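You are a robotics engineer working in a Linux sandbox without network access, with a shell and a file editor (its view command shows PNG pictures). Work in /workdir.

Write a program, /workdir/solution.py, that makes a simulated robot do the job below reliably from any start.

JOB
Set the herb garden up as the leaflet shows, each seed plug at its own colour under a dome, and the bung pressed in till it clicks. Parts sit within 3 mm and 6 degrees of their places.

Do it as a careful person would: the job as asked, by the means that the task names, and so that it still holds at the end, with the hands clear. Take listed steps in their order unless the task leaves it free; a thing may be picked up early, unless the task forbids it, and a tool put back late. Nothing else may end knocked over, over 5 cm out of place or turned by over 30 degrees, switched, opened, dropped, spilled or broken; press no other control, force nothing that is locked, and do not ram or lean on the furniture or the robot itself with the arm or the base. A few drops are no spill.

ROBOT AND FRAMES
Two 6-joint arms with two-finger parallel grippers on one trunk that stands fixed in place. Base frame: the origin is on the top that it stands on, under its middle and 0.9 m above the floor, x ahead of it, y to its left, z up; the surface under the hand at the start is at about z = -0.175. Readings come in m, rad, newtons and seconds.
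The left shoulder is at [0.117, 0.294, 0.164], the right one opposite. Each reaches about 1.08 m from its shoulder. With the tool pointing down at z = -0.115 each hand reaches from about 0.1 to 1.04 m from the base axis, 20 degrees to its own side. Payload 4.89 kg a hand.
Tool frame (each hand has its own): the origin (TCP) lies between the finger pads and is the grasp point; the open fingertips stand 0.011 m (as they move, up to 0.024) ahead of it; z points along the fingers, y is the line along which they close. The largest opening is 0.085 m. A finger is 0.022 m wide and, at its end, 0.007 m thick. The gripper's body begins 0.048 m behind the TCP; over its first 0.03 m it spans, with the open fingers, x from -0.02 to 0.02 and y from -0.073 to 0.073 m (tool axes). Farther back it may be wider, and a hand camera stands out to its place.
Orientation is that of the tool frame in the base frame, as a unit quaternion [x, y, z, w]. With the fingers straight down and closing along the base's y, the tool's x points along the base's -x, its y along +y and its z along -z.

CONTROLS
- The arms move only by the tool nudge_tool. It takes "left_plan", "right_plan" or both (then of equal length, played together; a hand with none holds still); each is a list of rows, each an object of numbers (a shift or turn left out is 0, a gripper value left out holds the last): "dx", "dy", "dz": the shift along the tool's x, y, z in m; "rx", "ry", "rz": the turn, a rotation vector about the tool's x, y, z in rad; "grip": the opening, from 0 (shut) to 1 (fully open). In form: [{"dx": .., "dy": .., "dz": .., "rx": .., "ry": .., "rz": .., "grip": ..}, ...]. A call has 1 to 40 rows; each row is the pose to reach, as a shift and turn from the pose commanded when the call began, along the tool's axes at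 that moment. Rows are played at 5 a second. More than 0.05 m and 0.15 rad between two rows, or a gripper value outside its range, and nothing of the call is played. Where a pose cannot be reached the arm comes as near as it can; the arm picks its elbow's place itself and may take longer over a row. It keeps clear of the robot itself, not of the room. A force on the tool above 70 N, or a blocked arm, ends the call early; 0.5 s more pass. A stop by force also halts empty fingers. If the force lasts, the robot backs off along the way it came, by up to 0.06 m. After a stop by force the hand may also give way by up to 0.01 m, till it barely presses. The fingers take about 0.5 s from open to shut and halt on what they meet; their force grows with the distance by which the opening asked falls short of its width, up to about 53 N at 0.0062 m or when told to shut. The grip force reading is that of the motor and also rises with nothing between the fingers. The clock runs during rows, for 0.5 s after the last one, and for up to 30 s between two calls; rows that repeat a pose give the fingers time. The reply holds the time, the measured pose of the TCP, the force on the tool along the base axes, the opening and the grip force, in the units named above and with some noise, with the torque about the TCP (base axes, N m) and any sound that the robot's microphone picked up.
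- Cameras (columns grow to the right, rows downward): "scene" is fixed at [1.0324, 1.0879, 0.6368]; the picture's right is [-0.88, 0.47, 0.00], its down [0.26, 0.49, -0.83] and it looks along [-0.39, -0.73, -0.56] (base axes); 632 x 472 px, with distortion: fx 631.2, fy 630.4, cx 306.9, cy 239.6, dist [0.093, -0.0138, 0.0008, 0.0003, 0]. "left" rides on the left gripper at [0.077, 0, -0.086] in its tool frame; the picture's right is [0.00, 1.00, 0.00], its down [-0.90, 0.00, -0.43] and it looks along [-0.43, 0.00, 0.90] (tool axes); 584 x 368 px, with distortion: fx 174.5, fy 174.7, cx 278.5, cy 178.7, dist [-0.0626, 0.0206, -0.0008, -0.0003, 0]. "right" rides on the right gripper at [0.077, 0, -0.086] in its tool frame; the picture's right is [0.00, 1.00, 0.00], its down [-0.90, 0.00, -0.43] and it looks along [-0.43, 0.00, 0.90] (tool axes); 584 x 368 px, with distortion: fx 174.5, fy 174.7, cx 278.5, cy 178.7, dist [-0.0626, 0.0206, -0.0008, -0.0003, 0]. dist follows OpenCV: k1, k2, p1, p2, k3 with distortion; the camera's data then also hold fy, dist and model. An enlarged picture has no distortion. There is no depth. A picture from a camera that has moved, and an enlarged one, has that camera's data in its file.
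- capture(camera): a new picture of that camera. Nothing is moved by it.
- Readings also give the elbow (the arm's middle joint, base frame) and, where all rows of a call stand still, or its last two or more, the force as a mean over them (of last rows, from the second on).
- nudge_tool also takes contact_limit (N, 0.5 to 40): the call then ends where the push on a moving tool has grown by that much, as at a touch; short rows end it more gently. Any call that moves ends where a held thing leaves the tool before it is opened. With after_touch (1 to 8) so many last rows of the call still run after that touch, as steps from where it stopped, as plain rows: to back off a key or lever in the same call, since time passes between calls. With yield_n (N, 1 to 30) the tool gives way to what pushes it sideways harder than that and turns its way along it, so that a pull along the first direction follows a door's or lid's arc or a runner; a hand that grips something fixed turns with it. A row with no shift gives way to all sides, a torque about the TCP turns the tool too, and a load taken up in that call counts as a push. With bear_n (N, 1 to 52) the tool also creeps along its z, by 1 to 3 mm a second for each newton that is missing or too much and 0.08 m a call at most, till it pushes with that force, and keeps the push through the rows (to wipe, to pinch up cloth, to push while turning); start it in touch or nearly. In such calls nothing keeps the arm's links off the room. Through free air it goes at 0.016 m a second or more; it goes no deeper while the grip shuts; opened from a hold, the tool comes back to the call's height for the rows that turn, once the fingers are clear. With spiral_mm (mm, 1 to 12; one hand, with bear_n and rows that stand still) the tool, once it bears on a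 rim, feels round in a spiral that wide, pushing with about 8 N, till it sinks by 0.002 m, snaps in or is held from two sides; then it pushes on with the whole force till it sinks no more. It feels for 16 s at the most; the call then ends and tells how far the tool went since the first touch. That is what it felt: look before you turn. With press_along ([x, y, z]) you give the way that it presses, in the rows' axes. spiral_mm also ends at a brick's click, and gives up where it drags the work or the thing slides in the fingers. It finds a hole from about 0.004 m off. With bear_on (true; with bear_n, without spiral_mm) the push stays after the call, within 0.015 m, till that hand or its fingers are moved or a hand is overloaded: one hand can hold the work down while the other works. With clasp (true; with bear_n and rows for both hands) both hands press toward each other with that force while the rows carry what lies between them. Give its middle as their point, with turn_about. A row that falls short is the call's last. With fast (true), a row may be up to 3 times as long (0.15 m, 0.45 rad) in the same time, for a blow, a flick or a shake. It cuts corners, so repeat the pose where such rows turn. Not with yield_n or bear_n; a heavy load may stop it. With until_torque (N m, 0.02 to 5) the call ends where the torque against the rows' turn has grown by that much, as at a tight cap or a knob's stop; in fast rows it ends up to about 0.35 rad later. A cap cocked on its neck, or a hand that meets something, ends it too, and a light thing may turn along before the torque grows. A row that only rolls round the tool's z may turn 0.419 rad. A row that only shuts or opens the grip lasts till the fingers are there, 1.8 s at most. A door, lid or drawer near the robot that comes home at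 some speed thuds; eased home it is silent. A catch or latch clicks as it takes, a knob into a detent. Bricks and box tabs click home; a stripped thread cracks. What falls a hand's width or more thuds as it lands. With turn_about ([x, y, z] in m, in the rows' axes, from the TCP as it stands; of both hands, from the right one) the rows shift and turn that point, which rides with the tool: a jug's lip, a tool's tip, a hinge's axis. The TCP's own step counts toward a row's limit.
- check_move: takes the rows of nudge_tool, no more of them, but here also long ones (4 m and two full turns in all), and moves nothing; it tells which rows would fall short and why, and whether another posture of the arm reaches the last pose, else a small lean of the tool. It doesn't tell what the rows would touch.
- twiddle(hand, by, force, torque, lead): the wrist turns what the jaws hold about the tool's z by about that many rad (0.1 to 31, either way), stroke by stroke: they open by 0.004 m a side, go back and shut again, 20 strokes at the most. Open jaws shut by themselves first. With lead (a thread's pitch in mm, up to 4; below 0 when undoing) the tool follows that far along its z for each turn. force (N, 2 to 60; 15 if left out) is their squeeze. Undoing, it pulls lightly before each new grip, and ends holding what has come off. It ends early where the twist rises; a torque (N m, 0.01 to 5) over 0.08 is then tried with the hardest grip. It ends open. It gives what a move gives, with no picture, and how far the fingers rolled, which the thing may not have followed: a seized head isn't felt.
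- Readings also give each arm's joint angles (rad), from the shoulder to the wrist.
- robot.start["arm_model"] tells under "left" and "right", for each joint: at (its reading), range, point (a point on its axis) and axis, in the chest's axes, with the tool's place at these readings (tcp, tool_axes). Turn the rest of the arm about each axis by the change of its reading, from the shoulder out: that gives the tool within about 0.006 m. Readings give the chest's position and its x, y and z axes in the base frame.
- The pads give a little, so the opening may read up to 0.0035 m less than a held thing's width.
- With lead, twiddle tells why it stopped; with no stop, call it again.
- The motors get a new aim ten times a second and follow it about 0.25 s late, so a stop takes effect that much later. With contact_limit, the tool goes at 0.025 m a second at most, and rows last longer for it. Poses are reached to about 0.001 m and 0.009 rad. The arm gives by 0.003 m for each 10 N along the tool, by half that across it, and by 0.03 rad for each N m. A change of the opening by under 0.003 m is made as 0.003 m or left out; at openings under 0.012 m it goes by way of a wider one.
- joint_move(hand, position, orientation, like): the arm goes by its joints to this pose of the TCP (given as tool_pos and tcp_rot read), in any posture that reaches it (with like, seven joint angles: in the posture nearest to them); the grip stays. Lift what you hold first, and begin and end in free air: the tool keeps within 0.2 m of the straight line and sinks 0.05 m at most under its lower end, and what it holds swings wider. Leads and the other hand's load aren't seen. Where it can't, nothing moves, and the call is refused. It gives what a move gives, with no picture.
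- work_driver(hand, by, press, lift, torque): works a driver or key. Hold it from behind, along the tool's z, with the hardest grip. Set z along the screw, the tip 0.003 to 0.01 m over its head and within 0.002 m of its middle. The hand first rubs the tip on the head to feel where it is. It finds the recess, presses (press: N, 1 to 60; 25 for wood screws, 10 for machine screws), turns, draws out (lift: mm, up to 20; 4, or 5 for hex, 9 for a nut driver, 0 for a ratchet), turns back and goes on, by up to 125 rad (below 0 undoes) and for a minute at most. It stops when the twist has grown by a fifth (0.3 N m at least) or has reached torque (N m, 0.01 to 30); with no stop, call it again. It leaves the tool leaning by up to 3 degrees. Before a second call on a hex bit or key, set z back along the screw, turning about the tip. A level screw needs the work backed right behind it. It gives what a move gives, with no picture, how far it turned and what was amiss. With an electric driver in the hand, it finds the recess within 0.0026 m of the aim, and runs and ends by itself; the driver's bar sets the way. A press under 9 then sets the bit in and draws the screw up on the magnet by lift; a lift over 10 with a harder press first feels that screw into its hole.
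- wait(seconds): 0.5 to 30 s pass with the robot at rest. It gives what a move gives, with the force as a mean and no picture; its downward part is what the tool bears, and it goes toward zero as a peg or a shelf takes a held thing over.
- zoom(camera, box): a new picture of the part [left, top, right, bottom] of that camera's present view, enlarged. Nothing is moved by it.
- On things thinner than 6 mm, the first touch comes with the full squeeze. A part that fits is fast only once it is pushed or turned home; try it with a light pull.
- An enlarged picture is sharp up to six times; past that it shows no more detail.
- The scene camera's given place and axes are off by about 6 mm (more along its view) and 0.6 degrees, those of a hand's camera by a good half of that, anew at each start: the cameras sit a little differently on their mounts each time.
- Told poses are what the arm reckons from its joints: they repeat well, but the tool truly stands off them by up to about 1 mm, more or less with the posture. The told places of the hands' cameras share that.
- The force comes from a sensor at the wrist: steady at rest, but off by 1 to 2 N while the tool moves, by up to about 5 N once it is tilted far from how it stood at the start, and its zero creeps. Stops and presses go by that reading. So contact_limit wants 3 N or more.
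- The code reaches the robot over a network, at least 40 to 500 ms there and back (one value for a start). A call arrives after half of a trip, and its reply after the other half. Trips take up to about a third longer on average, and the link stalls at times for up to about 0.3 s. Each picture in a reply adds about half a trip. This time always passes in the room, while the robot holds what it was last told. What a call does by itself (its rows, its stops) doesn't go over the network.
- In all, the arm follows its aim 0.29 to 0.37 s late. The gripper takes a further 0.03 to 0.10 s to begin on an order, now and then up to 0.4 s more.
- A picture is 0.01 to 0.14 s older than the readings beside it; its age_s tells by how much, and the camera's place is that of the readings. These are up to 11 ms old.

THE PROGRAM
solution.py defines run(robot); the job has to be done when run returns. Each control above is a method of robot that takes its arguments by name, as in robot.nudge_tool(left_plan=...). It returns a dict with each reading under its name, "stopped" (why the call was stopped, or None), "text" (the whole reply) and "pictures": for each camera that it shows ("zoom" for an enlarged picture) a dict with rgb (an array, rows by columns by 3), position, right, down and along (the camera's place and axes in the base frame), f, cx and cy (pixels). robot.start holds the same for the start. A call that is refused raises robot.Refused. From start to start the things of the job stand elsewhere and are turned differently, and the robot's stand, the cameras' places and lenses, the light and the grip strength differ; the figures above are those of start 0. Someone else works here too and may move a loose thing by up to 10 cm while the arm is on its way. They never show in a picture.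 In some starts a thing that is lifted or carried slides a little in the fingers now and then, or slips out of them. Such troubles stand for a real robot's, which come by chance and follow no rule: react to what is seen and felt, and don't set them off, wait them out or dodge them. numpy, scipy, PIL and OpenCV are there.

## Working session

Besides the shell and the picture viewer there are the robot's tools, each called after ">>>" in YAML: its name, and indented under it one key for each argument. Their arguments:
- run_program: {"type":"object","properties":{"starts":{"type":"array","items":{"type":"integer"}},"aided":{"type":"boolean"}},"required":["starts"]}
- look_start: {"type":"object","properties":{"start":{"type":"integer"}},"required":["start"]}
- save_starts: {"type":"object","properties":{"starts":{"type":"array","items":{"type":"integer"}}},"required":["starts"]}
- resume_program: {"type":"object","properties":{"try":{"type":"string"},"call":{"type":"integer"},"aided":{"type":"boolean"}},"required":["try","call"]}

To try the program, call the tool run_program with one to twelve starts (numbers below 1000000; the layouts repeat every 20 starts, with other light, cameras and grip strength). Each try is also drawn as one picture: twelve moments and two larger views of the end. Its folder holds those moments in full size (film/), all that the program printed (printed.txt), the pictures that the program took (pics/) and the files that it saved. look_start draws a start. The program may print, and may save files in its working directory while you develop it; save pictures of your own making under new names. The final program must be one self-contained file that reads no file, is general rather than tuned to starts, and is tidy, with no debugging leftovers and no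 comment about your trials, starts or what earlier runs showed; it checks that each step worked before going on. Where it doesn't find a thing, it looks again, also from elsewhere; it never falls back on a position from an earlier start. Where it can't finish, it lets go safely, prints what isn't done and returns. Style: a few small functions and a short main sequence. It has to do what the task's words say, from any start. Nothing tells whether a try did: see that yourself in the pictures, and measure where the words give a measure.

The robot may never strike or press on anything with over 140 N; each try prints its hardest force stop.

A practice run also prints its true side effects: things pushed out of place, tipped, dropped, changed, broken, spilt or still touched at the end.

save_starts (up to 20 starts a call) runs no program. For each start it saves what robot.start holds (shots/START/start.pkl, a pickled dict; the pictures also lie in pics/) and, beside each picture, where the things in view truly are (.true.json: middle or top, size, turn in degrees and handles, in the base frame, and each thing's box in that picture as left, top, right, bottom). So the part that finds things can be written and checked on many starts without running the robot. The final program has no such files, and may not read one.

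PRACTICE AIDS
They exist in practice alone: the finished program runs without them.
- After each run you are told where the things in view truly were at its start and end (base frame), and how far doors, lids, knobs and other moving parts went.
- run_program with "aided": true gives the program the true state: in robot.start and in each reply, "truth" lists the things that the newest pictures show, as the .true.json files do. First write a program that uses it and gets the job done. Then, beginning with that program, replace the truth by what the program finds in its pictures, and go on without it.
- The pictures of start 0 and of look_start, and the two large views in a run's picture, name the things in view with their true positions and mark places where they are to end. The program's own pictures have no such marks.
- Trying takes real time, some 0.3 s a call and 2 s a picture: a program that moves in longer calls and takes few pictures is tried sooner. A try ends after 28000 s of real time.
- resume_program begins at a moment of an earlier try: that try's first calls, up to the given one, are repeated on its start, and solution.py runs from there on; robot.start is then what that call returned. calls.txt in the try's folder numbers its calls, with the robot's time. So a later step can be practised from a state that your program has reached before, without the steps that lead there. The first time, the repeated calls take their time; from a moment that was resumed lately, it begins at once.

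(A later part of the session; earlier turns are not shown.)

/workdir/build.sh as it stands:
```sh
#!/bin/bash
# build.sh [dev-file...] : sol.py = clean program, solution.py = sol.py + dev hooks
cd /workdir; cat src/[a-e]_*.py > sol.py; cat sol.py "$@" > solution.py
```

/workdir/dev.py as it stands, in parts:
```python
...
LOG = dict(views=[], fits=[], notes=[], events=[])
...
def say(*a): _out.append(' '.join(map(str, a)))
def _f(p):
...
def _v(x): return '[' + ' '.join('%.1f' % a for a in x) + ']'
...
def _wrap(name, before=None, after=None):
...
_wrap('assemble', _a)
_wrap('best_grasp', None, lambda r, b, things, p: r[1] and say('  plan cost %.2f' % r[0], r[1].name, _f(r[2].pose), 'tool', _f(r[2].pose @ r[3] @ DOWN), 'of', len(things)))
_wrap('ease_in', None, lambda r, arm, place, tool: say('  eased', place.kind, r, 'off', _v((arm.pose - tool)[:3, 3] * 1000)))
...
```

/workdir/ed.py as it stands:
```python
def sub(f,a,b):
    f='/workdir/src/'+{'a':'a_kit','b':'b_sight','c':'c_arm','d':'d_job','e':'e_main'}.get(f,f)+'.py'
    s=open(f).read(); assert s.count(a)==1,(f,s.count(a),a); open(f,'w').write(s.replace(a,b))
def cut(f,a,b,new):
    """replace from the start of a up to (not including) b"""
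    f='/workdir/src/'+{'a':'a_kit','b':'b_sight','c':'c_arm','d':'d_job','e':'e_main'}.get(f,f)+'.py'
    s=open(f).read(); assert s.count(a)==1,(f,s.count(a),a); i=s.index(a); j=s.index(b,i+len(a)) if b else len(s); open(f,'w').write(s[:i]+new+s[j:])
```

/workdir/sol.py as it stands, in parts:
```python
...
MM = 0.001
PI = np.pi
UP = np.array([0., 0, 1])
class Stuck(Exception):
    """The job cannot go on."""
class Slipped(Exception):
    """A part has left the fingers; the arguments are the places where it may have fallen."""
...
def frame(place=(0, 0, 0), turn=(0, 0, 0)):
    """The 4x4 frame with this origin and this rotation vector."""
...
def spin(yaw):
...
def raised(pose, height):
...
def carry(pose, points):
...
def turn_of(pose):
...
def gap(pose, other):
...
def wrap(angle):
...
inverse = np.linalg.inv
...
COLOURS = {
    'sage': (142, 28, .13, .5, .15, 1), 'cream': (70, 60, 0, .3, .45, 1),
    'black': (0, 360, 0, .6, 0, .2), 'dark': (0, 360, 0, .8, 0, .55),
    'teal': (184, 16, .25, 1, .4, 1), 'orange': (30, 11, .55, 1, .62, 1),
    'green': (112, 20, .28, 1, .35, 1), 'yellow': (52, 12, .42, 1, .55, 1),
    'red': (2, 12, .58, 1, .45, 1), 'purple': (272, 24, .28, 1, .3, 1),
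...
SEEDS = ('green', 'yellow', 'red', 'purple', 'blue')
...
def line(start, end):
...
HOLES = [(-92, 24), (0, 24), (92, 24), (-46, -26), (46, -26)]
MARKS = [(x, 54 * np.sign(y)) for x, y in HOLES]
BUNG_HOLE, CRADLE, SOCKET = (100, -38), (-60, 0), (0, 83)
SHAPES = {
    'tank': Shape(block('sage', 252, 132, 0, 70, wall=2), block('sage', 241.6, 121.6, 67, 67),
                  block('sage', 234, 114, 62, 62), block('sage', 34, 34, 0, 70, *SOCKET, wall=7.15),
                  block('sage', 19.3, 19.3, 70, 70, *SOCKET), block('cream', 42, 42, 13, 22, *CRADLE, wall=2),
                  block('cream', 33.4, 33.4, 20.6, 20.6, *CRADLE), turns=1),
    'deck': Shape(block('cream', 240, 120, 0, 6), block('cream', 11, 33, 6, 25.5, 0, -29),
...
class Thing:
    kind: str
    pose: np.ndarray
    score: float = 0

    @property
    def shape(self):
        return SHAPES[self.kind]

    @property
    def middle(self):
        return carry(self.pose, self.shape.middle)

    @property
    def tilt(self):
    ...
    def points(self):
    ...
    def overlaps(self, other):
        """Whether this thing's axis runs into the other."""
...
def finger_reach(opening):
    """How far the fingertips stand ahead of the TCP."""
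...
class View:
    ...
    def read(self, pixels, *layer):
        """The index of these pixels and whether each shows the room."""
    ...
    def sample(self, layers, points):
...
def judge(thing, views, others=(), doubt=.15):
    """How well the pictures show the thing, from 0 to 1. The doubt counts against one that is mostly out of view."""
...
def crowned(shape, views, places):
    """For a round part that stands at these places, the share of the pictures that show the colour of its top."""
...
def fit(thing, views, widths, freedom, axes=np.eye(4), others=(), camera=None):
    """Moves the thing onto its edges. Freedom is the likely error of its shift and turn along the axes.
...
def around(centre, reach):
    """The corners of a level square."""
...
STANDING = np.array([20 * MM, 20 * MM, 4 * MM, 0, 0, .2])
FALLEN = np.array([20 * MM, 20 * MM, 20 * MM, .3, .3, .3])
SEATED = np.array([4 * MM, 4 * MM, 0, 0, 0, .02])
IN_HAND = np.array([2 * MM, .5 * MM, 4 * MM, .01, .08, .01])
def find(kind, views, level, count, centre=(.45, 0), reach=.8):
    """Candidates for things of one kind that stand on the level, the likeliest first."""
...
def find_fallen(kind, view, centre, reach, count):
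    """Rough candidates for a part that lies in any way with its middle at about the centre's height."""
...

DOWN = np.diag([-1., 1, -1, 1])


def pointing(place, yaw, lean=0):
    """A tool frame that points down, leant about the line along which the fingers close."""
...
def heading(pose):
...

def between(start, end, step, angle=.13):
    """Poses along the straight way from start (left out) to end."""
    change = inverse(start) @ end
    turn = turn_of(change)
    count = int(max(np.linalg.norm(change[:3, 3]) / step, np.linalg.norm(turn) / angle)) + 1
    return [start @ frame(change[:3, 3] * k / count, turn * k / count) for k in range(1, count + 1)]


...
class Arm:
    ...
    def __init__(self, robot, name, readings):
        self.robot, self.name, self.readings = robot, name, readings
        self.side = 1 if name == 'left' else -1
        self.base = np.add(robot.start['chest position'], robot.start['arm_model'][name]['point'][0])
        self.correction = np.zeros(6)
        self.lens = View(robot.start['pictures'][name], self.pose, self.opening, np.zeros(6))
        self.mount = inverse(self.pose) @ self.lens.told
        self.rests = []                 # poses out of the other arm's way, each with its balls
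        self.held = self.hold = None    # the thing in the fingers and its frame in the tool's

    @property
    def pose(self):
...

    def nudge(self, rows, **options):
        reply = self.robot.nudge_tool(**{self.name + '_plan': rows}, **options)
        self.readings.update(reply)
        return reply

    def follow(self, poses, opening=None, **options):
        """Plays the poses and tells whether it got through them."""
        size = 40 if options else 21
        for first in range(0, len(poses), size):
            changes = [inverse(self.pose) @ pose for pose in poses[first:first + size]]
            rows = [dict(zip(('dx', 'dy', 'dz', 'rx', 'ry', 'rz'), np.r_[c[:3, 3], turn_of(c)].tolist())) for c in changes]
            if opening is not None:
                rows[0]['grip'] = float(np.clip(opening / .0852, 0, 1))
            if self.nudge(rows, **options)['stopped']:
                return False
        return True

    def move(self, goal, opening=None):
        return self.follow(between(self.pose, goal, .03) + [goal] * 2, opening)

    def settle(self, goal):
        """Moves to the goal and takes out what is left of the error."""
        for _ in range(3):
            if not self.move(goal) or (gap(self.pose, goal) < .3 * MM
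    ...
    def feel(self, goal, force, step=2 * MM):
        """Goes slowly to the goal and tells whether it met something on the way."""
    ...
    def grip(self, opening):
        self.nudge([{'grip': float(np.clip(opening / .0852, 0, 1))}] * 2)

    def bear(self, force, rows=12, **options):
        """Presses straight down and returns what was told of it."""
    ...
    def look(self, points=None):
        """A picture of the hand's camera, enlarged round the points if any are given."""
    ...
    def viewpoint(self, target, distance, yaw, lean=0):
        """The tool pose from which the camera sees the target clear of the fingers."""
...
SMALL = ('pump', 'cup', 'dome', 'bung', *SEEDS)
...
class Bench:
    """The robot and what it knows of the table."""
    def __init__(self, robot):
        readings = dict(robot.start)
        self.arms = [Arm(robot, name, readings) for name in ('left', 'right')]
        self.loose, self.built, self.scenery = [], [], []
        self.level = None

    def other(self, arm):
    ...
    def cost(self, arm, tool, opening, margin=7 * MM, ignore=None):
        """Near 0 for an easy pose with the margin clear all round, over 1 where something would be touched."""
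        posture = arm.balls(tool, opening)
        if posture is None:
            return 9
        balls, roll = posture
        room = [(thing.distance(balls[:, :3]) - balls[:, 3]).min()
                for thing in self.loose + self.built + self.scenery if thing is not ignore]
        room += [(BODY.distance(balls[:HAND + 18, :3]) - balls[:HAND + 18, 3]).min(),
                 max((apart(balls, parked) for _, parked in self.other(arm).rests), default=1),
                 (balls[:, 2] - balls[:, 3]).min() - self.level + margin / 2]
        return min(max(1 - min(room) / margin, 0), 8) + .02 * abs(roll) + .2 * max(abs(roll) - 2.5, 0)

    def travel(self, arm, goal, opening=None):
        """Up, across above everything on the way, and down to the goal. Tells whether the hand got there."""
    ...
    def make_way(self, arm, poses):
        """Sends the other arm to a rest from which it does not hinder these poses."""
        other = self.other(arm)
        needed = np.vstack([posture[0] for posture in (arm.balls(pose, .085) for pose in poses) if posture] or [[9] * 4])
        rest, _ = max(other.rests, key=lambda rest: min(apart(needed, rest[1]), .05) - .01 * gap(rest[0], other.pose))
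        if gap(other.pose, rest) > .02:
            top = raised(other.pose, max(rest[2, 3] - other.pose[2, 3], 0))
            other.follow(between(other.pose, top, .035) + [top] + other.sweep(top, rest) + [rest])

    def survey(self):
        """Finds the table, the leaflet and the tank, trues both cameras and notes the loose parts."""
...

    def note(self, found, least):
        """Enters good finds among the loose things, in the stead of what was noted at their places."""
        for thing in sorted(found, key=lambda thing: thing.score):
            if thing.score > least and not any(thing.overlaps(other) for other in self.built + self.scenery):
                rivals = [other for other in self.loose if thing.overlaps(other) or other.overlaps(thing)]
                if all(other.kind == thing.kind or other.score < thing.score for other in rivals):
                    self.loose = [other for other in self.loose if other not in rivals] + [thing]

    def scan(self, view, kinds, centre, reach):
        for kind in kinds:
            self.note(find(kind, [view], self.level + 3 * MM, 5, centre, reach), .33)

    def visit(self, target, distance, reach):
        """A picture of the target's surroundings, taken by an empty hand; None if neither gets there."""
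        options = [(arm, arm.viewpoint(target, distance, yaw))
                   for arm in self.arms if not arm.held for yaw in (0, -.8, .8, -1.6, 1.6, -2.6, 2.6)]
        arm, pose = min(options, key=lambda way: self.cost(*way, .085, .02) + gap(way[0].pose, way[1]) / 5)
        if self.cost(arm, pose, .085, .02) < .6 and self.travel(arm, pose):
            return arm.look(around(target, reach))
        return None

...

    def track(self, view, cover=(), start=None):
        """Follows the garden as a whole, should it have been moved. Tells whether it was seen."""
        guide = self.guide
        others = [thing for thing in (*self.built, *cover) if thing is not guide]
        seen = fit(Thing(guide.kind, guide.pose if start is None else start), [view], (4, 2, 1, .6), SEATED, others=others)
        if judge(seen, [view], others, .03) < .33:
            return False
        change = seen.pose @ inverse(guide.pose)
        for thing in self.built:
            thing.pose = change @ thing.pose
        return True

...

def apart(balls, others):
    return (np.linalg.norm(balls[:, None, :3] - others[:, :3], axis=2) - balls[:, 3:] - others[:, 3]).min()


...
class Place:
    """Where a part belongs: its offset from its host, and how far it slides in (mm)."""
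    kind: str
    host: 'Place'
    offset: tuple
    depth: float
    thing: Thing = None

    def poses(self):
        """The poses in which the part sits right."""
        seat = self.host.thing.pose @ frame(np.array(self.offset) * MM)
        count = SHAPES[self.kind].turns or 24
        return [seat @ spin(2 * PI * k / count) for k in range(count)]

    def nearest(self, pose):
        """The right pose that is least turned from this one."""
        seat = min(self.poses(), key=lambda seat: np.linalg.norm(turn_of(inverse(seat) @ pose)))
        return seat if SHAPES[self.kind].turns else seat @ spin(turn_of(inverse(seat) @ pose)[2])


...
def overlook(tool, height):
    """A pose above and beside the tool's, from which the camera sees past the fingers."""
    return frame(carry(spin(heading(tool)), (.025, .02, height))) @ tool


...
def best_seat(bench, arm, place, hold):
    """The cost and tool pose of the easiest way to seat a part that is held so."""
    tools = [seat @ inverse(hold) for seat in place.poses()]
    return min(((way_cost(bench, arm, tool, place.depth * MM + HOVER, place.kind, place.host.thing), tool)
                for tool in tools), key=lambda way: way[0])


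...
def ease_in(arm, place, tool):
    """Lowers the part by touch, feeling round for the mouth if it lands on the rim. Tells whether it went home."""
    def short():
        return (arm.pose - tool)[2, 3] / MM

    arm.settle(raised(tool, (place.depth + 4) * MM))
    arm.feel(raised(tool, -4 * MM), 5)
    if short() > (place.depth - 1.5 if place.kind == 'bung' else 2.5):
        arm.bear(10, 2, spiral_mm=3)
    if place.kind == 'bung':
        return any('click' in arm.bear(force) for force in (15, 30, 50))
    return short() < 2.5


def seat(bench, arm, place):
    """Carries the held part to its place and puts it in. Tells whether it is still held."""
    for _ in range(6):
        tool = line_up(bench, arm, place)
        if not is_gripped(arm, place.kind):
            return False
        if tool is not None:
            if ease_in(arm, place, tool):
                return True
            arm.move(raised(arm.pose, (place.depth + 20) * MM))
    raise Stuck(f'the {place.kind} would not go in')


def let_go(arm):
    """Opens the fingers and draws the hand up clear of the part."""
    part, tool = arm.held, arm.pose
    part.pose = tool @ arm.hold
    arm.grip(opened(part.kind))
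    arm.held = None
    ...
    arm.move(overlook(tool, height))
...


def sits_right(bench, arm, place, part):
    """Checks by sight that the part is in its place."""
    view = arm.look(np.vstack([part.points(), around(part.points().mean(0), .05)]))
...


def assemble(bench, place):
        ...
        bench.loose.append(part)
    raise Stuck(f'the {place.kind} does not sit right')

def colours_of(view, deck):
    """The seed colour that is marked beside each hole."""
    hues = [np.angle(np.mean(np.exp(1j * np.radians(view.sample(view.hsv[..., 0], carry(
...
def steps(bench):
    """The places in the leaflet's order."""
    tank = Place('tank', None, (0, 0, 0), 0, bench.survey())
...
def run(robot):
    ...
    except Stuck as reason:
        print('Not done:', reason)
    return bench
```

```bash
cd /workdir; python3 - <<'E'
from ed import *
# ---- arm
sub('c',"""def between(""","""def lean_of(pose):
    return np.arctan2(pose[2, 0], -pose[2, 2])


def between(""")
sub('c',"""        self.held = self.hold = None    # the thing in the fingers and its frame in the tool's
""","""        self.held = self.hold = None    # the thing in the fingers and its frame in the tool's
        self.grasp = None
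""")
cut('c',"    def nudge(self, rows","    def move(",'''    def nudge(self, rows, **options):
        before = self.pose
        reply = self.robot.nudge_tool(**{self.name + '_plan': rows}, **options)
        self.readings.update(reply)
        if self.held and not self.grasp.is_made(self.opening):
            middle, self.held = self.hold[:3] @ (*self.held.shape.middle, 1), None
            raise Slipped(carry(self.pose, middle), carry(before, middle))
        return reply

    def follow(self, poses, opening=None, **options):
        """Plays the poses and tells whether it got through them."""
        size = 38 if options else 20
        for first in range(0, len(poses), size):
            part = between(self.pose, poses[first], .045, .145) + poses[first + 1:first + size]
            changes = [inverse(self.pose) @ pose for pose in part]
            rows = [dict(zip(('dx', 'dy', 'dz', 'rx', 'ry', 'rz'), np.r_[c[:3, 3], turn_of(c)].tolist())) for c in changes]
            if opening is not None:
                rows[0]['grip'] = float(np.clip(opening / WIDEST, 0, 1))
            if self.nudge(rows, **options)['stopped'] or gap(self.pose, part[-1]) > 15 * MM:
                return False
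        return True

''')
sub('c',"float(np.clip(opening / .0852, 0, 1))}] * 2)","float(np.clip(opening / WIDEST, 0, 1))}] * 2)")
sub('c',"DOWN = np.diag([-1., 1, -1, 1])\n","DOWN = np.diag([-1., 1, -1, 1])\nWIDEST = .0852\n")
# ---- bench
sub('d',"""        self.level = None
""","""        self.spots = []     # level places that parts were taken from
        self.level = None
""")
sub('d',"max((apart(balls, parked) for _, parked in self.other(arm).rests), default=1),","max((apart(balls, parked) - .03 for _, parked in self.other(arm).rests), default=1),")
sub('d',"min(apart(needed, rest[1]), .05)","min(apart(needed, rest[1]), .08)")
cut('d',"    def note(self, found","    def scan(",'''    def note(self, found, least):
        """Enters good finds among the loose things, in the stead of what was noted at their places."""
        def weight(thing):
            return thing.score * (1.5 if thing.shape.turns == 1 else 1)

        for thing in sorted(found, key=weight):
            if thing.score > least and not any(thing.overlaps(other) for other in self.built + self.scenery):
                rivals = [other for other in self.loose if thing.overlaps(other) or other.overlaps(thing)]
                if all(other.kind == thing.kind or weight(other) < weight(thing) for other in rivals):
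                    self.loose = [other for other in self.loose if other not in rivals] + [thing]

''')
cut('d',"    def visit(self","    @property",'''    def visit(self, target, distance, reach, lean=0):
        """A picture of the target's surroundings, taken by an empty hand; None if neither gets there."""
        def effort(way):
            arm, pose = way
            return (self.cost(arm, pose, arm.opening, .02) + gap(arm.pose, pose) / 5 + abs(pose[1, 3] - arm.base[1]) / 4
                    + abs(wrap(heading(pose) - heading(arm.pose))) / 30)

        arm, pose = min(((arm, arm.viewpoint(target, distance, yaw, lean))
                         for arm in self.arms if not arm.held for yaw in np.arange(-3, 3.1, .5)), key=effort)
        if self.cost(arm, pose, arm.opening, .02) < .6 and self.travel(arm, pose):
            return arm.look(around(target, reach))
        return None

    def seek(self, kind, centre):
        """Looks from two sides for a part that may lie in any way near the centre, and notes the best find."""
        centre = np.r_[centre[:2], self.level + .02]
        views = [view for lean in (.3, -.3) if (view := self.visit(centre + .03 * UP, .27, .14, lean))]
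        heights = [0, .07] if len(self.built) > 2 and gap(frame(centre), self.guide.pose) < .3 else [0]
        found = [fit(thing, views, (12, 8, 5, 3, 1.5, 1), FALLEN, others=self.built)
                 for view, height in product(views, heights) for thing in find_fallen(kind, view, centre + height * UP, .15, 8)]
        found = [thing for thing in found if thing.points()[:, 2].min() > self.level - 5 * MM and all(
            gap(thing.pose, other.pose) > .012 for other in self.built if other.kind == kind)]
        best = max(found, key=lambda thing: thing.score, default=None)
        if best is None or best.score < .4:
            return False
        self.loose = [other for other in self.loose if not (other.overlaps(best) or best.overlaps(other))] + [best]
        return True

    def candidates(self, kind):
        """The loose things of a kind. While none is known, the hands look over the table bit by bit."""
        middle = self.built[0].pose[:3, 3]
        stations = sorted((np.array([x, y, self.level]) for x in (.1, .27, .44, .61, .78) for y in np.arange(-.6, .7, .25)),
                          key=lambda station: np.linalg.norm(station - middle))
        for closely, station in product((False, True), stations):
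            if any(thing.kind == kind for thing in self.loose):
                break
            if closely:
                self.seek(kind, station)
            elif view := self.visit(station, .38, .12):
                self.scan(view, GRASPS, station, .22)
        return [thing for thing in self.loose if thing.kind == kind]

''')
cut('d',"    def track(self","def apart(",'''    def track(self, view, cover=()):
        """Follows the garden by its deck, should it have been nudged. Tells whether it is still about there."""
        guide = self.guide
        seen, others = Thing(guide.kind, guide.pose), [thing for thing in (*self.built, *cover) if thing is not guide]
        if guide.kind == 'deck':
            fit(seen, [view], (4, 2, 1, .6), SEATED, others=others)
        if judge(seen, [view], others, .03) < (.33 if guide.kind == 'deck' else .12):
            return False
        self.shift(seen.pose @ inverse(guide.pose))
        return True

    def shift(self, change):
        for thing in self.built:
            thing.pose = change @ thing.pose

    def regard(self):
        """A picture of the whole garden, which is searched for and measured anew."""
        tank, guide = self.built[0], self.guide
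        for distance, reach in ((.3, .14), (.38, .22), (.44, .3)):
            view = self.visit(guide.pose[:3, 3], distance, reach)
            for seen in find(guide.kind, [view], guide.pose[2, 3], 4, guide.pose[:3, 3], .3) if view else ():
                seen.pose[2, 3] = guide.pose[2, 3]
                others = [Thing(thing.kind, seen.pose @ inverse(guide.pose) @ thing.pose)
                          for thing in self.built if thing is not guide]
                if fit(seen, [view], (4, 2, 1, .6), SEATED, others=others).score > .4:
                    self.shift(seen.pose @ inverse(guide.pose))
                    fit(tank, [view], (1.5, 1, .6), SEATED, others=self.built[1:])
                    return view
        raise Stuck('the garden was lost from sight')


''')
E
cat > src/e_main.py <<'E'

# ---------------------------------------------------------------- grasps

# where the fingertips go on an upright part (y, z), its width there, and the opening that grips it
GRASPS = {'pump': (0, 19, 32, 27), 'deck': (-29, 9, 12, 5), 'cup': (0, 34, 36, 30.5), 'dome': (0, 5, 44, 39),
          'bung': (0, 10, 22, 13), 'post': (0, 100, 16, 9), 'lamp': (0, 5, 30, 21),
          **{seed: (0, 42, 17, 12.5) for seed in SEEDS}}
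# the same for one that has toppled (z, width, opening)
WAISTS = {'pump': (18, 32, 27), 'cup': (31.5, 44, 38), 'dome': (10, 44, 39), 'bung': (13, 22, 15), 'post': (112, 16, 9),
          **{seed: (33, 24.5, 18.5) for seed in SEEDS}}
LEANS = (-.8, -.55, 0, .55, .8, 1.05)
HOVER = 25 * MM


@dataclass
class Grasp:
    """The tool's frame in the part's, the part's width and the opening that grips it."""
    tool: np.ndarray
    width: float
    shut: float
    cost: float = 0

    @property
    def open(self):
        return self.width + 9 * MM

    def is_made(self, opening):
        return self.shut + 1.2 * MM < opening < self.width + 3 * MM


@dataclass(eq=False)
class Place:
    """Where a part belongs: its offset from its host, and how far it slides in (mm)."""
    kind: str
    host: 'Place'
    offset: tuple
    depth: float
    thing: Thing = None

    def poses(self):
        """The poses in which the part sits right."""
        seat = self.host.thing.pose @ frame(np.array(self.offset) * MM)
        count = SHAPES[self.kind].turns or 24
        return [seat @ spin(2 * PI * k / count) for k in range(count)]

    def nearest(self, pose):
        """The right pose that is least turned from this one."""
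        seat = min(self.poses(), key=lambda seat: np.linalg.norm(turn_of(inverse(seat) @ pose)))
        return seat if SHAPES[self.kind].turns else seat @ spin(turn_of(inverse(seat) @ pose)[2])


@dataclass
class Plan:
    """A way to pick a thing up. With a rest, the tool pose for that, the thing is first put down the right way up."""
    cost: float
    arm: Arm
    thing: Thing
    grasp: Grasp
    rest: np.ndarray = None

    @property
    def tool(self):
        return self.thing.pose @ self.grasp.tool


def upright_grasps(thing):
    """Grasps from above the part's top."""
    y, z, width, shut = np.array(GRASPS[thing.kind]) * MM
    count = {0: 24, 1: 2, 4: 4}[thing.shape.turns]
    for lean, turn in product((0, .17, -.17, .35, -.35), range(count)):
        tool = pointing((0, y, z + (4 + 11 * abs(np.sin(lean))) * MM), PI / 2 + 2 * PI * turn / count, lean)
        yield Grasp(tool @ frame((0, 0, 4 * MM - finger_reach(width))), width, shut, abs(lean) + thing.tilt / 2)


def waist_grasps(thing):
    """Grasps across a toppled part, with the fingers closing along a level line."""
    z, width, shut = np.array(WAISTS[thing.kind]) * MM
    waist, axis = carry(thing.pose, z * UP), thing.pose[:3, 2]
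    room = waist[2] - thing.points()[:, 2].min() - 2 * MM
    for turn, lean in product(np.arange(0, 2 * PI, PI if abs(axis[2]) < .97 else PI / 6), LEANS):
        beyond = min((room - 11 * MM * abs(np.sin(lean))) / np.cos(lean), 7 * MM)
        tool = pointing(waist, np.arctan2(axis[1], axis[0]) + turn, lean) @ frame((0, 0, beyond - finger_reach(width)))
        yield Grasp(inverse(thing.pose) @ tool, width, shut, .6)


def overlook(tool, height):
    """A pose above and beside the tool's, from which the camera sees past the fingers."""
    return pointing(tool[:3, 3] + carry(spin(heading(tool)), (.025, .02, height)), heading(tool), np.clip(lean_of(tool), -.35, .35))


def pick_height(bench, thing, tool):
    return max(bench.level + .1, thing.points()[:, 2].max() + .045) + .024 - tool[2, 3]


def way_cost(bench, arm, tool, height, grasp, ignore=None):
    """The cost of going down to a pose with the fingers just open, and of looking at it from above."""
    if tool[2, 2] > -.45:
        return 9
    poses = [tool, raised(tool, height / 3), raised(tool, height * 2 / 3), overlook(tool, height)]
    return max(bench.cost(arm, pose, grasp.open, ignore=ignore) for pose in poses)


def pick_cost(bench, plan):
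    return way_cost(bench, plan.arm, plan.tool, pick_height(bench, plan.thing, plan.tool), plan.grasp, plan.thing)


def best_seat(bench, arm, place, hold, grasp):
    """The cost and tool pose of the easiest way to seat a part that is held so."""
    return min(((way_cost(bench, arm, tool, place.depth * MM + 2 * HOVER, grasp, place.host.thing), tool)
                for tool in (seat @ inverse(hold) for seat in place.poses())), key=lambda way: way[0])


def best_rest(bench, plan):
    """The cost and tool pose of the best way to put a toppled part down: upright, or else at least lying free."""
    thing, lean = plan.thing, lean_of(plan.tool)
    axis = (spin(-heading(plan.tool)) @ thing.pose)[:3, 2]
    ways = [(9, None)]
    for tilt, cost in ((0, 0), (PI / 2, .8), (-PI / 2, .8)):
        turned = lean + wrap(tilt - np.arctan2(axis[0], axis[2]))
        if not LEANS[0] - .05 < turned < LEANS[-1] + .05:
            continue
        for spot, yaw in product(bench.free_spots(thing), np.arange(12) * PI / 6):
            tool = pointing((0, 0, 0), yaw, turned)
            part = Thing(thing.kind, tool @ inverse(plan.grasp.tool))
            tool[:3, 3] = spot - (*part.middle[:2], part.points()[:, 2].min())
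            ways.append((cost + way_cost(bench, plan.arm, tool, .09, plan.grasp, thing)
                         + .1 * gap(tool, plan.tool), tool))
    return min(ways, key=lambda way: way[0])


def best_plan(bench, things, place, failed):
    """The arm, thing and grasp that serve best both to pick the part and to put it down again."""
    plans = [Plan(0, arm, thing, grasp) for thing in things for arm in bench.arms for grasp in
             [*(upright_grasps(thing) if thing.tilt < .8 else ()),
              *(waist_grasps(thing) if thing.tilt > .3 and thing.kind in WAISTS else ())]]
    for plan in plans:
        plan.cost = (bench.cost(plan.arm, plan.tool, plan.grasp.open, ignore=plan.thing) + plan.grasp.cost
                     + .3 * abs(plan.tool[1, 3] - plan.arm.base[1]) + max(.55 - plan.thing.score, 0)
                     + sum(.3 * np.exp(-np.linalg.norm((plan.tool - tool)[:3] * (1, 1, 1, 50))) for tool in failed))
    best = Plan(6, None, None, None)
    for plan in sorted(plans, key=lambda plan: plan.cost)[:48]:
        if plan.cost + .03 > best.cost:
            break
        if plan.grasp.shut != GRASPS[place.kind][3] * MM or plan.thing.tilt > .8 and place.kind != 'post':
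            cost, plan.rest = best_rest(bench, plan)
        else:
            cost, _ = best_seat(bench, plan.arm, place, inverse(plan.grasp.tool), plan.grasp)
        plan.cost += max(pick_cost(bench, plan) - .06, 0) + max(cost - .06, 0)
        best = min(best, plan, key=lambda plan: plan.cost)
    if best.arm is None:
        raise Stuck(f'the {place.kind} is out of reach')
    return best


# ---------------------------------------------------------------- picking and placing

def inspect(bench, arm, thing):
    """Measures the thing and notes its neighbours. If it has gone, looks for it round about and says so."""
    centre = thing.middle
    view = arm.look(np.vstack([thing.points(), around(centre, .07)]))
    bench.loose.remove(thing)
    fit(thing, [view], (8, 4, 2, 1, .6), STANDING, others=bench.built)
    bench.scan(view, SMALL, centre, .11)
    if thing.score * (thing.tilt > .1 or crowned(thing.shape, [view], thing.pose[:3, 3])) > .33:
        bench.loose = [other for other in bench.loose if not other.overlaps(thing)] + [thing]
        return True
    bench.scan(arm.look(), [thing.kind], centre, .25)
    if not any(other.kind == thing.kind and np.linalg.norm(other.middle - centre) < .15 for other in bench.loose):
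        bench.seek(thing.kind, centre)
    return False


def pick(bench, plan):
    """Carries out the plan if the thing is where it was expected. Tells whether the hand holds it."""
    arm, thing, grasp = plan.arm, plan.thing, plan.grasp
    aimed, expected, height = plan.tool, pick_cost(bench, plan), pick_height(bench, thing, plan.tool)
    if not bench.travel(arm, overlook(aimed, height), grasp.open) or not inspect(bench, arm, thing):
        return False
    if gap(plan.tool, aimed) > 12 * MM or pick_cost(bench, plan) > max(expected + .2, .5):
        return False
    arm.move(raised(plan.tool, height))
    arm.settle(raised(plan.tool, height - 30 * MM))
    if not arm.feel(plan.tool, 4, 4 * MM) or gap(arm.pose, plan.tool) < 2.5 * MM:
        arm.grip(grasp.shut)
        if grasp.is_made(arm.opening):
            bench.take(thing)
            arm.held, arm.grasp, arm.hold = thing, grasp, inverse(arm.pose) @ thing.pose
            arm.hold[1, 3] = inverse(grasp.tool)[1, 3]
            return True
        arm.grip(grasp.open)
    arm.move(raised(plan.tool, height))
    return False


def let_go(arm):
    """Opens the fingers and draws the hand up clear of the part."""
    part, arm.held, tool = arm.held, None, arm.pose
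    part.pose = tool @ arm.hold
    arm.grip(arm.grasp.open)
    height = part.points()[:, 2].max() + .07 - tool[2, 3]
    arm.follow(between(tool, raised(tool, height), .015) + [raised(tool, height)])
    arm.move(overlook(tool, height))
    return part


def put_down(bench, arm, rest):
    """Sets the held part down by touch."""
    bench.travel(arm, raised(rest, .03))
    arm.feel(raised(arm.pose, -.04), 4)
    return let_go(arm)


def fetch(bench, place):
    """Picks a part for the place, standing it up first if need be, and returns the arm that holds it."""
    failed = []
    for _ in range(12):
        things = bench.candidates(place.kind)
        if not things:
            raise Stuck(f'no {place.kind} was found')
        astray = [thing for thing in things if bench.is_on_garden(thing)]
        plan = best_plan(bench, astray or things, place, failed)
        if not pick(bench, plan):
            failed.append(plan.tool)
        elif plan.rest is None:
            return plan.arm
        else:
            bench.seek(place.kind, put_down(bench, plan.arm, plan.rest).middle)
    raise Stuck(f'the {place.kind} could not be picked up')


def measure(bench, arm, place, tool):
    """Measures the held part and its place. Returns the tool pose that seats it, and whether the garden was seen."""
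    part, host = arm.held, place.host.thing
    part.pose = arm.pose @ arm.hold
    mouth = raised(place.nearest(tool @ arm.hold), place.depth * MM)[:3, 3]
    view = arm.look(np.vstack([part.points(), around(mouth, .045)]))
    if fit(part, [view], (8, 4, 2, 1, .6, .4), IN_HAND, arm.pose @ frame((0, 0, .015))).score > .2:
        arm.hold = inverse(arm.pose) @ part.pose
    seen = bench.track(view, [part])
    if seen and host.kind in ('cup', 'post'):
        lean = .02 * (host.kind == 'post')
        again = fit(Thing(host.kind, host.pose), [view], (2, 1, .6), (MM, MM, 0, lean, lean, .01),
                    others=[thing for thing in bench.built + [part] if thing is not host])
        host.pose = again.pose if again.score > .3 else host.pose
    return place.nearest(tool @ arm.hold) @ inverse(arm.hold), seen


def ease_in(arm, place, tool):
    """Lowers the part by touch, feeling round for the mouth if it lands on the rim. Tells whether it went home."""
    def short():
        return (arm.pose - tool)[2, 3] / MM

    arm.settle(raised(tool, (place.depth + 4) * MM))
    arm.feel(raised(tool, -4 * MM), 5)
    if short() > (place.depth - 1.5 if place.kind == 'bung' else 2.5):
        arm.bear(10, 2, spiral_mm=3)
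    if place.kind == 'bung':
        return any('click' in arm.bear(force) for force in (15, 30, 50))
    return short() < 2.5


def seat(bench, arm, place):
    """Carries the held part to its place and puts it in."""
    height = place.depth * MM + HOVER
    for attempt in range(4):
        if attempt:
            bench.regard()
        _, tool = best_seat(bench, arm, place, arm.hold, arm.grasp)
        bench.travel(arm, raised(tool, height))
        for _ in range(3):
            aimed, (tool, seen) = tool, measure(bench, arm, place, tool)
            if gap(tool, aimed) < 2.5 * MM:
                break
            arm.move(raised(tool, height))
        if seen or attempt:
            if ease_in(arm, place, tool):
                return
            arm.move(raised(arm.pose, height))
    raise Stuck(f'the {place.kind} would not go in')


def sits_right(bench, arm, place, part):
    """Checks by sight that the part is in its place."""
    view = arm.look(np.vstack([part.points(), around(part.middle, .05)]))
    bench.track(view, [part])
    part.pose = right = place.nearest(part.pose)
    fit(part, [view], (5, 2.5, 1, .6), (2 * MM, 2 * MM, 2 * MM, .03, .03, .03), others=bench.built)
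    error = inverse(right) @ part.pose
    if part.score < .3 or abs(error[2, 3]) > 3 * MM or gap(right, part.pose) > 6 * MM or np.linalg.norm(turn_of(error)) > .1:
        return False
    part.pose = frame((*error[:2, 3] @ right[:2, :2].T, 0)) @ right
    fit(part, [view], (1.5, 1, .6), SEATED, others=bench.built)
    if part.kind == 'deck':
        bench.shift(part.pose @ inverse(right))
    return True


def assemble(bench, place):
    """Fetches a part, seats it and checks it. One that falls or sits badly is looked for and taken again."""
    for _ in range(6):
        try:
            arm = fetch(bench, place)
            seat(bench, arm, place)
            part = let_go(arm)
            if sits_right(bench, arm, place, part):
                place.thing = part
                bench.built.append(part)
                return
            bench.seek(place.kind, part.middle)
        except Slipped as slip:
            any(bench.seek(place.kind, where) for where in slip.args)
    raise Stuck(f'the {place.kind} does not sit right')


def colours_of(view, deck):
    """The seed colour that is marked beside each hole."""
    hues = [np.angle(np.mean(np.exp(1j * np.radians(view.sample(view.hsv[..., 0], carry(
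        deck.pose, [((x + k) * MM, y * MM, 6 * MM) for k in range(-10, 11, 2)]))[0])))) for x, y in MARKS]
    return max(permutations(SEEDS), key=lambda seeds: sum(np.cos(hue - np.radians(COLOURS[seed][0]))
                                                          for hue, seed in zip(hues, seeds)))


def steps(bench):
    """The places in the leaflet's order."""
    tank = Place('tank', None, (0, 0, 0), 0, bench.survey())
    yield Place('pump', tank, (*CRADLE, 12), 10)
    bench.regard()
    yield (deck := Place('deck', tank, (0, 0, 62), 8))
    seeds = colours_of(bench.regard(), deck.thing)
    cups = [Place('cup', deck, (*hole, -24), 30) for hole in HOLES]
    yield from cups
    for cup, seed in zip(cups, seeds):
        yield Place(seed, cup, (0, 0, 3), 39)
    for cup in cups:
        yield Place('dome', cup, (0, 0, 33), 24)
    yield Place('bung', deck, (*BUNG_HOLE, -1), 7)
    yield (post := Place('post', tank, (*SOCKET, 20), 50))
    yield Place('lamp', post, (0, 0, 123), 22)


def run(robot):
    bench = Bench(robot)
    try:
        for place in steps(bench):
            assemble(bench, place)
    except Stuck as reason:
        print('Not done:', reason)
    return bench
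E
python3 - <<'E'
from ed import *
sub('d',"    @property\n    def guide",'''    def is_on_garden(self, thing):
        return (abs(carry(inverse(self.built[0].pose), thing.middle)[:2]) < (.14, .08)).all()

    def take(self, thing):
        """Strikes the thing off, and remembers the level place that it leaves free."""
        self.loose.remove(thing)
        foot = thing.points()[:, 2].min()
        if foot < self.level + 8 * MM and thing.kind != 'post' and not self.is_on_garden(thing):
            offsets = [(-.06, 0, 0), (0, 0, 0), (.06, 0, 0)] if thing.kind == 'deck' else [thing.shape.middle]
            self.spots += [np.r_[spot[:2], foot] for spot in carry(thing.pose, offsets)]

    def free_spots(self, thing):
        """The level places with the most room round them, the thing's own among them."""
        def room(spot):
            return min(other.distance(spot + .02 * UP) for other in self.loose + self.built + self.scenery if other is not thing)

        foot = np.r_[thing.middle[:2], thing.points()[:, 2].min()]
        own = [foot] * bool(foot[2] < self.level + 8 * MM and thing.tilt > 2.5)
        return [spot for spot in sorted(self.spots + own, key=room)[-4:] if room(spot) > .03]

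    @property
    def guide''')
sub('e',"""    shut: float
    cost: float = 0
""","""    shut: float
    cost: float
    seats: bool     # whether the part can be put in its place when held so
""")
sub('e',"width, shut, abs(lean) + thing.tilt / 2)","width, shut, abs(lean) + thing.tilt / 2, True)")
sub('e',"width, shut, .6)","width, shut, .6, thing.kind == 'post')")
cut('e',"        if plan.grasp.shut != GRASPS","        plan.cost += max","""        if plan.grasp.seats:
            cost, _ = best_seat(bench, plan.arm, place, inverse(plan.grasp.tool), plan.grasp)
        else:
            cost, plan.rest = best_rest(bench, plan)
""")
s=open('dev.py').read()
s=s.replace("""_wrap('best_grasp', None, lambda r, b, things, p: r[1] and say('  plan cost %.2f' % r[0], r[1].name, _f(r[2].pose), 'tool', _f(r[2].pose @ r[3] @ DOWN), 'of', len(things)))""",
"""_wrap('best_plan', None, lambda r, b, things, *a: say('  plan cost %.2f' % r.cost, r.arm.name, _f(r.thing.pose), 'tool', _v(r.tool[:3, 3] * 1000), 'y%.0f l%.0f' % (np.degrees(heading(r.tool)), np.degrees(lean_of(r.tool))), 'of', len(things), '' if r.rest is None else 'REST %s y%.0f l%.0f' % (_v(r.rest[:3, 3] * 1000), np.degrees(heading(r.rest)), np.degrees(lean_of(r.rest)))))
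_seek = Bench.seek
def _seek2(self, kind, centre):
    n = len(LOG['views']); r = _seek(self, kind, centre)
    LOG['events'].append(dict(kind=kind, centre=centre, views=list(range(n, len(LOG['views']))), built=[(t.kind, t.pose.copy()) for t in self.built], loose=[(t.kind, t.pose.copy()) for t in self.loose], level=self.level))
    say('  SEEK', kind, _v(centre * 1000), list(range(n, len(LOG['views']))), r, (_f(self.loose[-1].pose), round(self.loose[-1].score, 2)) if r else ''); return r
Bench.seek = _seek2""")
open('dev.py','w').write(s)
E
./build.sh dev.py; python3 -m pyflakes sol.py 2>&1 | head; python3 -c "import sol"
```

```text
python3.13: No module named pyflakes
```

>>> run_program:
  starts: [3,4,5]
  aided: true

```text
start 3: the program crashed; ended at 769 s after 320 calls; force stops 0; side effects: none; picture: runs/010_start3/film.png
truly, at the start (base frame, m): herb garden tank middle [0.574, 0.021, -0.14], turned 4.0 degrees; little water pump middle [0.628, -0.142, -0.149], turned 88.0 degrees; planting deck middle [0.424, -0.236, -0.158], turned 88.0 degrees; black net cup middle [0.404, 0.259, -0.15], turned 90.0 degrees; basil seed plug middle [0.478, 0.387, -0.144], turned 90.0 degrees; clear sprouting dome middle [0.404, 0.451, -0.154], turned 90.0 degrees; black net cup middle [0.404, 0.387, -0.15], turned 90.0 degrees; chive seed plug middle [0.613, 0.361, -0.144], turned 29.0 degrees; clear sprouting dome middle [0.478, 0.259, -0.154], turned 90.0 degrees; black net cup middle [0.478, 0.323, -0.15], turned 90.0 degrees; dill seed plug middle [0.404, 0.323, -0.144], turned 90.0 degrees; clear sprouting dome middle [0.552, 0.387, -0.154], turned 90.0 degrees; black net cup middle [0.478, 0.451, -0.15], turned 90.0 degrees; mint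 seed plug middle [0.552, 0.323, -0.144], turned 90.0 degrees; clear sprouting dome middle [0.626, 0.259, -0.154], turned 90.0 degrees; black net cup middle [0.552, 0.259, -0.15], turned 90.0 degrees
truly, at the end (base frame, m): herb garden tank middle [0.574, 0.021, -0.14], turned 4.0 degrees; planting deck middle [0.575, 0.003, -0.1], turned 5.0 degrees; black net cup middle [0.53, -0.027, -0.116], turned 64.0 degrees; basil seed plug middle [0.479, 0.02, -0.106], turned 49.0 degrees; clear sprouting dome middle [0.404, 0.451, -0.154], turned 90.0 degrees; black net cup middle [0.48, 0.02, -0.116], turned 48.0 degrees; chive seed plug middle [0.53, -0.027, -0.106], turned 3.0 degrees; clear sprouting dome middle [0.478, 0.259, -0.154], turned 90.0 degrees; black net cup middle [0.572, 0.027, -0.116], turned 64.0 degrees; dill seed plug middle [0.572, 0.027, -0.106], turned 64.0 degrees; clear sprouting dome middle [0.552, 0.387, -0.154], turned 90.0 degrees; black net cup middle [0.623, -0.02, -0.116], turned 48.0 degrees; mint seed plug middle [0.622, -0.021, -0.106], turned 65.0 degrees; clear sprouting dome middle [0.626, 0.259, -0.154], turned 90.0 degrees; black net cup middle [0.664, 0.036, -0.116], turned 63.0 degrees; thyme seed plug middle [0.662, 0.035, -0.106], turned 49.0 degrees
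ntimeWarning: invalid value encountered in divide
  spokes /= np.linalg.norm(spokes, axis=1).max()
solution.py:284: RuntimeWarning: invalid value encountered in cast
  u, v = np.moveaxis(np.rint(inside).astype(int), -1, 0)
real 1038 s cpu 135 s
Traceback (most recent call last):
  File "solution.py", line 1312, in run
    _run(_Spy(robot))
    ~~~~^^^^^^^^^^^^^
  File "solution.py", line 1240, in run
    assemble(bench, place)
    ~~~~~~~~^^^^^^^^^^^^^^
  File "solution.py", line 1289, in new
    r = old(*a, **k)
  File "solution.py", line 1197, in assemble
    arm = fetch(bench, place)
  File "solution.py", line 1117, in fetch
    if not pick(bench, plan):
           ~~~~^^^^^^^^^^^^^
  File "solution.py", line 1072, in pick
    if not bench.travel(arm, overlook(aimed, height), grasp.open) or not inspect(bench, arm, thing):
                                                                         ~~~~~~~^^^^^^^^^^^^^^^^^^^
  File "solution.py", line 1064, in inspect
    bench.seek(thing.kind, centre)
    ~~~~~~~~~~^^^^^^^^^^^^^^^^^^^^
  File "solution.py", line 1301, in _seek2
    n = len(LOG['views']); r = _seek(self, kind, centre)
                               ~~~~~^^^^^^^^^^^^^^^^^^^^
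  File "solution.py", line 812, in seek
    found = [fit(thing, views, (12, 8, 5, 3, 1.5, 1), FALLEN, others=self.built)
             ~~~^^^^^^^^^^^^^^^^^^^^^^^^^^^^^^^^^^^^^^^^^^^^^^^^^^^^^^^^^^^^^^^^
  File "solution.py", line 1263, in fit
    first = thing.pose.copy(); r = _fit(thing, views, widths, *a, **k)
                                   ~~~~^^^^^^^^^^^^^^^^^^^^^^^^^^^^^^^
  File "solution.py", line 379, in fit
    pairs = [view.match(thing, width * MM, others) for view in views]
             ~~~~~~~~~~^^^^^^^^^^^^^^^^^^^^^^^^^^^
  File "solution.py", line 325, in match
    scores = self.evidence(trials[:, ::2], normals[::2], colours[::2])[0].sum(1)
             ~~~~~~~~~~~~~^^^^^^^^^^^^^^^^^^^^^^^^^^^^^^^^^^^^^^^^^^^^
  File "solution.py", line 312, in evidence
    index, seen = self.read(pixels)
                  ~~~~~~~~~^^^^^^^^
  File "solution.py", line 285, in read
    return (v, u), self.clear[v, u] & (inside == pixels).all(-1)
                   ~~~~~~~~~~^^^^^^
IndexError: index -9223372036854775808 is out of bounds for axis 0 with size 372

start 4: the program ran to its end; ended at 899 s after 301 calls; force stops 0; side effects: none; picture: runs/010_start4/film.png
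truly, at the start (base frame, m): herb garden tank middle [0.569, 0.087, -0.14], turned 163.0 degrees; little water pump middle [0.621, -0.141, -0.149], turned 90.0 degrees; planting deck middle [0.419, -0.241, -0.158], turned 90.0 degrees; black net cup middle [0.404, 0.259, -0.15], turned 90.0 degrees; basil seed plug middle [0.478, 0.387, -0.144], turned 90.0 degrees; clear sprouting dome middle [0.404, 0.451, -0.154], turned 90.0 degrees; black net cup middle [0.404, 0.387, -0.15], turned 90.0 degrees; chive seed plug middle [0.782, 0.292, -0.148], turned -6.0 degrees; clear sprouting dome middle [0.478, 0.259, -0.154], turned 90.0 degrees; black net cup middle [0.478, 0.323, -0.15], turned 90.0 degrees; dill seed plug middle [0.404, 0.323, -0.144], turned 90.0 degrees; clear sprouting dome middle [0.552, 0.387, -0.154], turned 90.0 degrees; black net cup middle [0.478, 0.451, -0.15], turned 90.0 degrees; mint seed plug middle [0.552, 0.323, -0.144], turned 90.0 degrees; clear sprouting dome middle [0.626, 0.259, -0.154], turned 90.0 degrees; black net cup middle [0.552, 0.259, -0.15], turned 90.0 degrees
truly, at the end (base frame, m): herb garden tank middle [0.569, 0.087, -0.14], turned 163.0 degrees; little water pump middle [0.632, 0.086, -0.141], turned 73.0 degrees; planting deck middle [0.574, 0.103, -0.1], turned 163.0 degrees; black net cup middle [0.419, 0.276, -0.15], turned 85.0 degrees; basil seed plug middle [0.506, 0.397, -0.144], turned 85.0 degrees; clear sprouting dome middle [0.434, 0.466, -0.154], turned 85.0 degrees; black net cup middle [0.43, 0.403, -0.15], turned 85.0 degrees; chive seed plug middle [0.782, 0.292, -0.148], turned -6.0 degrees; clear sprouting dome middle [0.493, 0.27, -0.154], turned 85.0 degrees; black net cup middle [0.499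, 0.334, -0.15], turned 85.0 degrees; dill seed plug middle [0.426, 0.341, -0.144], turned 85.0 degrees; clear sprouting dome middle [0.578, 0.391, -0.154], turned 85.0 degrees; black net cup middle [0.508, 0.461, -0.15], turned 85.0 degrees; mint seed plug middle [0.574, 0.327, -0.144], turned 84.0 degrees; clear sprouting dome middle [0.64, 0.256, -0.154], turned 85.0 degrees; black net cup middle [0.567, 0.263, -0.15], turned 84.0 degrees
Not done: no deck was found
real 1046 s cpu 154 s

start 5: the program ran to its end; ended at 717 s after 311 calls; force stops 0; side effects: none; picture: runs/010_start5/film.png
truly, at the start (base frame, m): herb garden tank middle [0.588, -0.048, -0.14], turned -10.0 degrees; little water pump middle [0.618, -0.21, -0.149], turned 93.0 degrees; planting deck middle [0.421, -0.32, -0.158], turned 93.0 degrees; black net cup middle [0.404, 0.209, -0.15], turned 90.0 degrees; basil seed plug middle [0.478, 0.337, -0.144], turned 90.0 degrees; clear sprouting dome middle [0.404, 0.401, -0.154], turned 90.0 degrees; black net cup middle [0.404, 0.337, -0.15], turned 90.0 degrees; chive seed plug middle [0.846, 0.254, -0.148], turned 43.0 degrees; clear sprouting dome middle [0.478, 0.209, -0.154], turned 90.0 degrees; black net cup middle [0.478, 0.273, -0.15], turned 90.0 degrees; dill seed plug middle [0.404, 0.273, -0.144], turned 90.0 degrees; clear sprouting dome middle [0.552, 0.337, -0.154], turned 90.0 degrees; black net cup middle [0.478, 0.401, -0.15], turned 90.0 degrees; mint seed plug middle [0.601, 0.285, -0.144], turned -51.0 degrees; clear sprouting dome middle [0.626, 0.209, -0.154], turned 90.0 degrees; black net cup middle [0.552, 0.209, -0.15], turned 90.0 degrees
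truly, at the end (base frame, m): herb garden tank middle [0.587, -0.048, -0.14], turned -10.0 degrees; planting deck middle [0.583, -0.064, -0.1], turned -10.0 degrees; black net cup middle [0.533, -0.081, -0.116], turned 66.0 degrees; basil seed plug middle [0.495, -0.024, -0.106], turned 65.0 degrees; clear sprouting dome middle [0.404, 0.401, -0.154], turned 90.0 degrees; black net cup middle [0.587, -0.04, -0.116], turned 49.0 degrees; chive seed plug middle [0.533, -0.08, -0.106], turned 3.0 degrees; clear sprouting dome middle [0.478, 0.209, -0.154], turned 90.0 degrees; black net cup middle [0.677, -0.055, -0.116], turned 64.0 degrees; dill seed plug middle [0.586, -0.039, -0.106], turned 66.0 degrees; clear sprouting dome middle [0.552, 0.337, -0.154], turned 90.0 degrees; black net cup middle [0.497, -0.025, -0.116], turned 48.0 degrees; mint seed plug middle [0.622, -0.096, -0.106], turned -77.0 degrees; clear sprouting dome middle [0.626, 0.209, -0.154], turned 90.0 degrees; black net cup middle [0.622, -0.096, -0.116], turned 80.0 degrees; thyme seed plug middle [0.676, -0.055, -0.106], turned 50.0 degrees
Not done: the dome is out of reach
real 1038 s cpu 139 s
```

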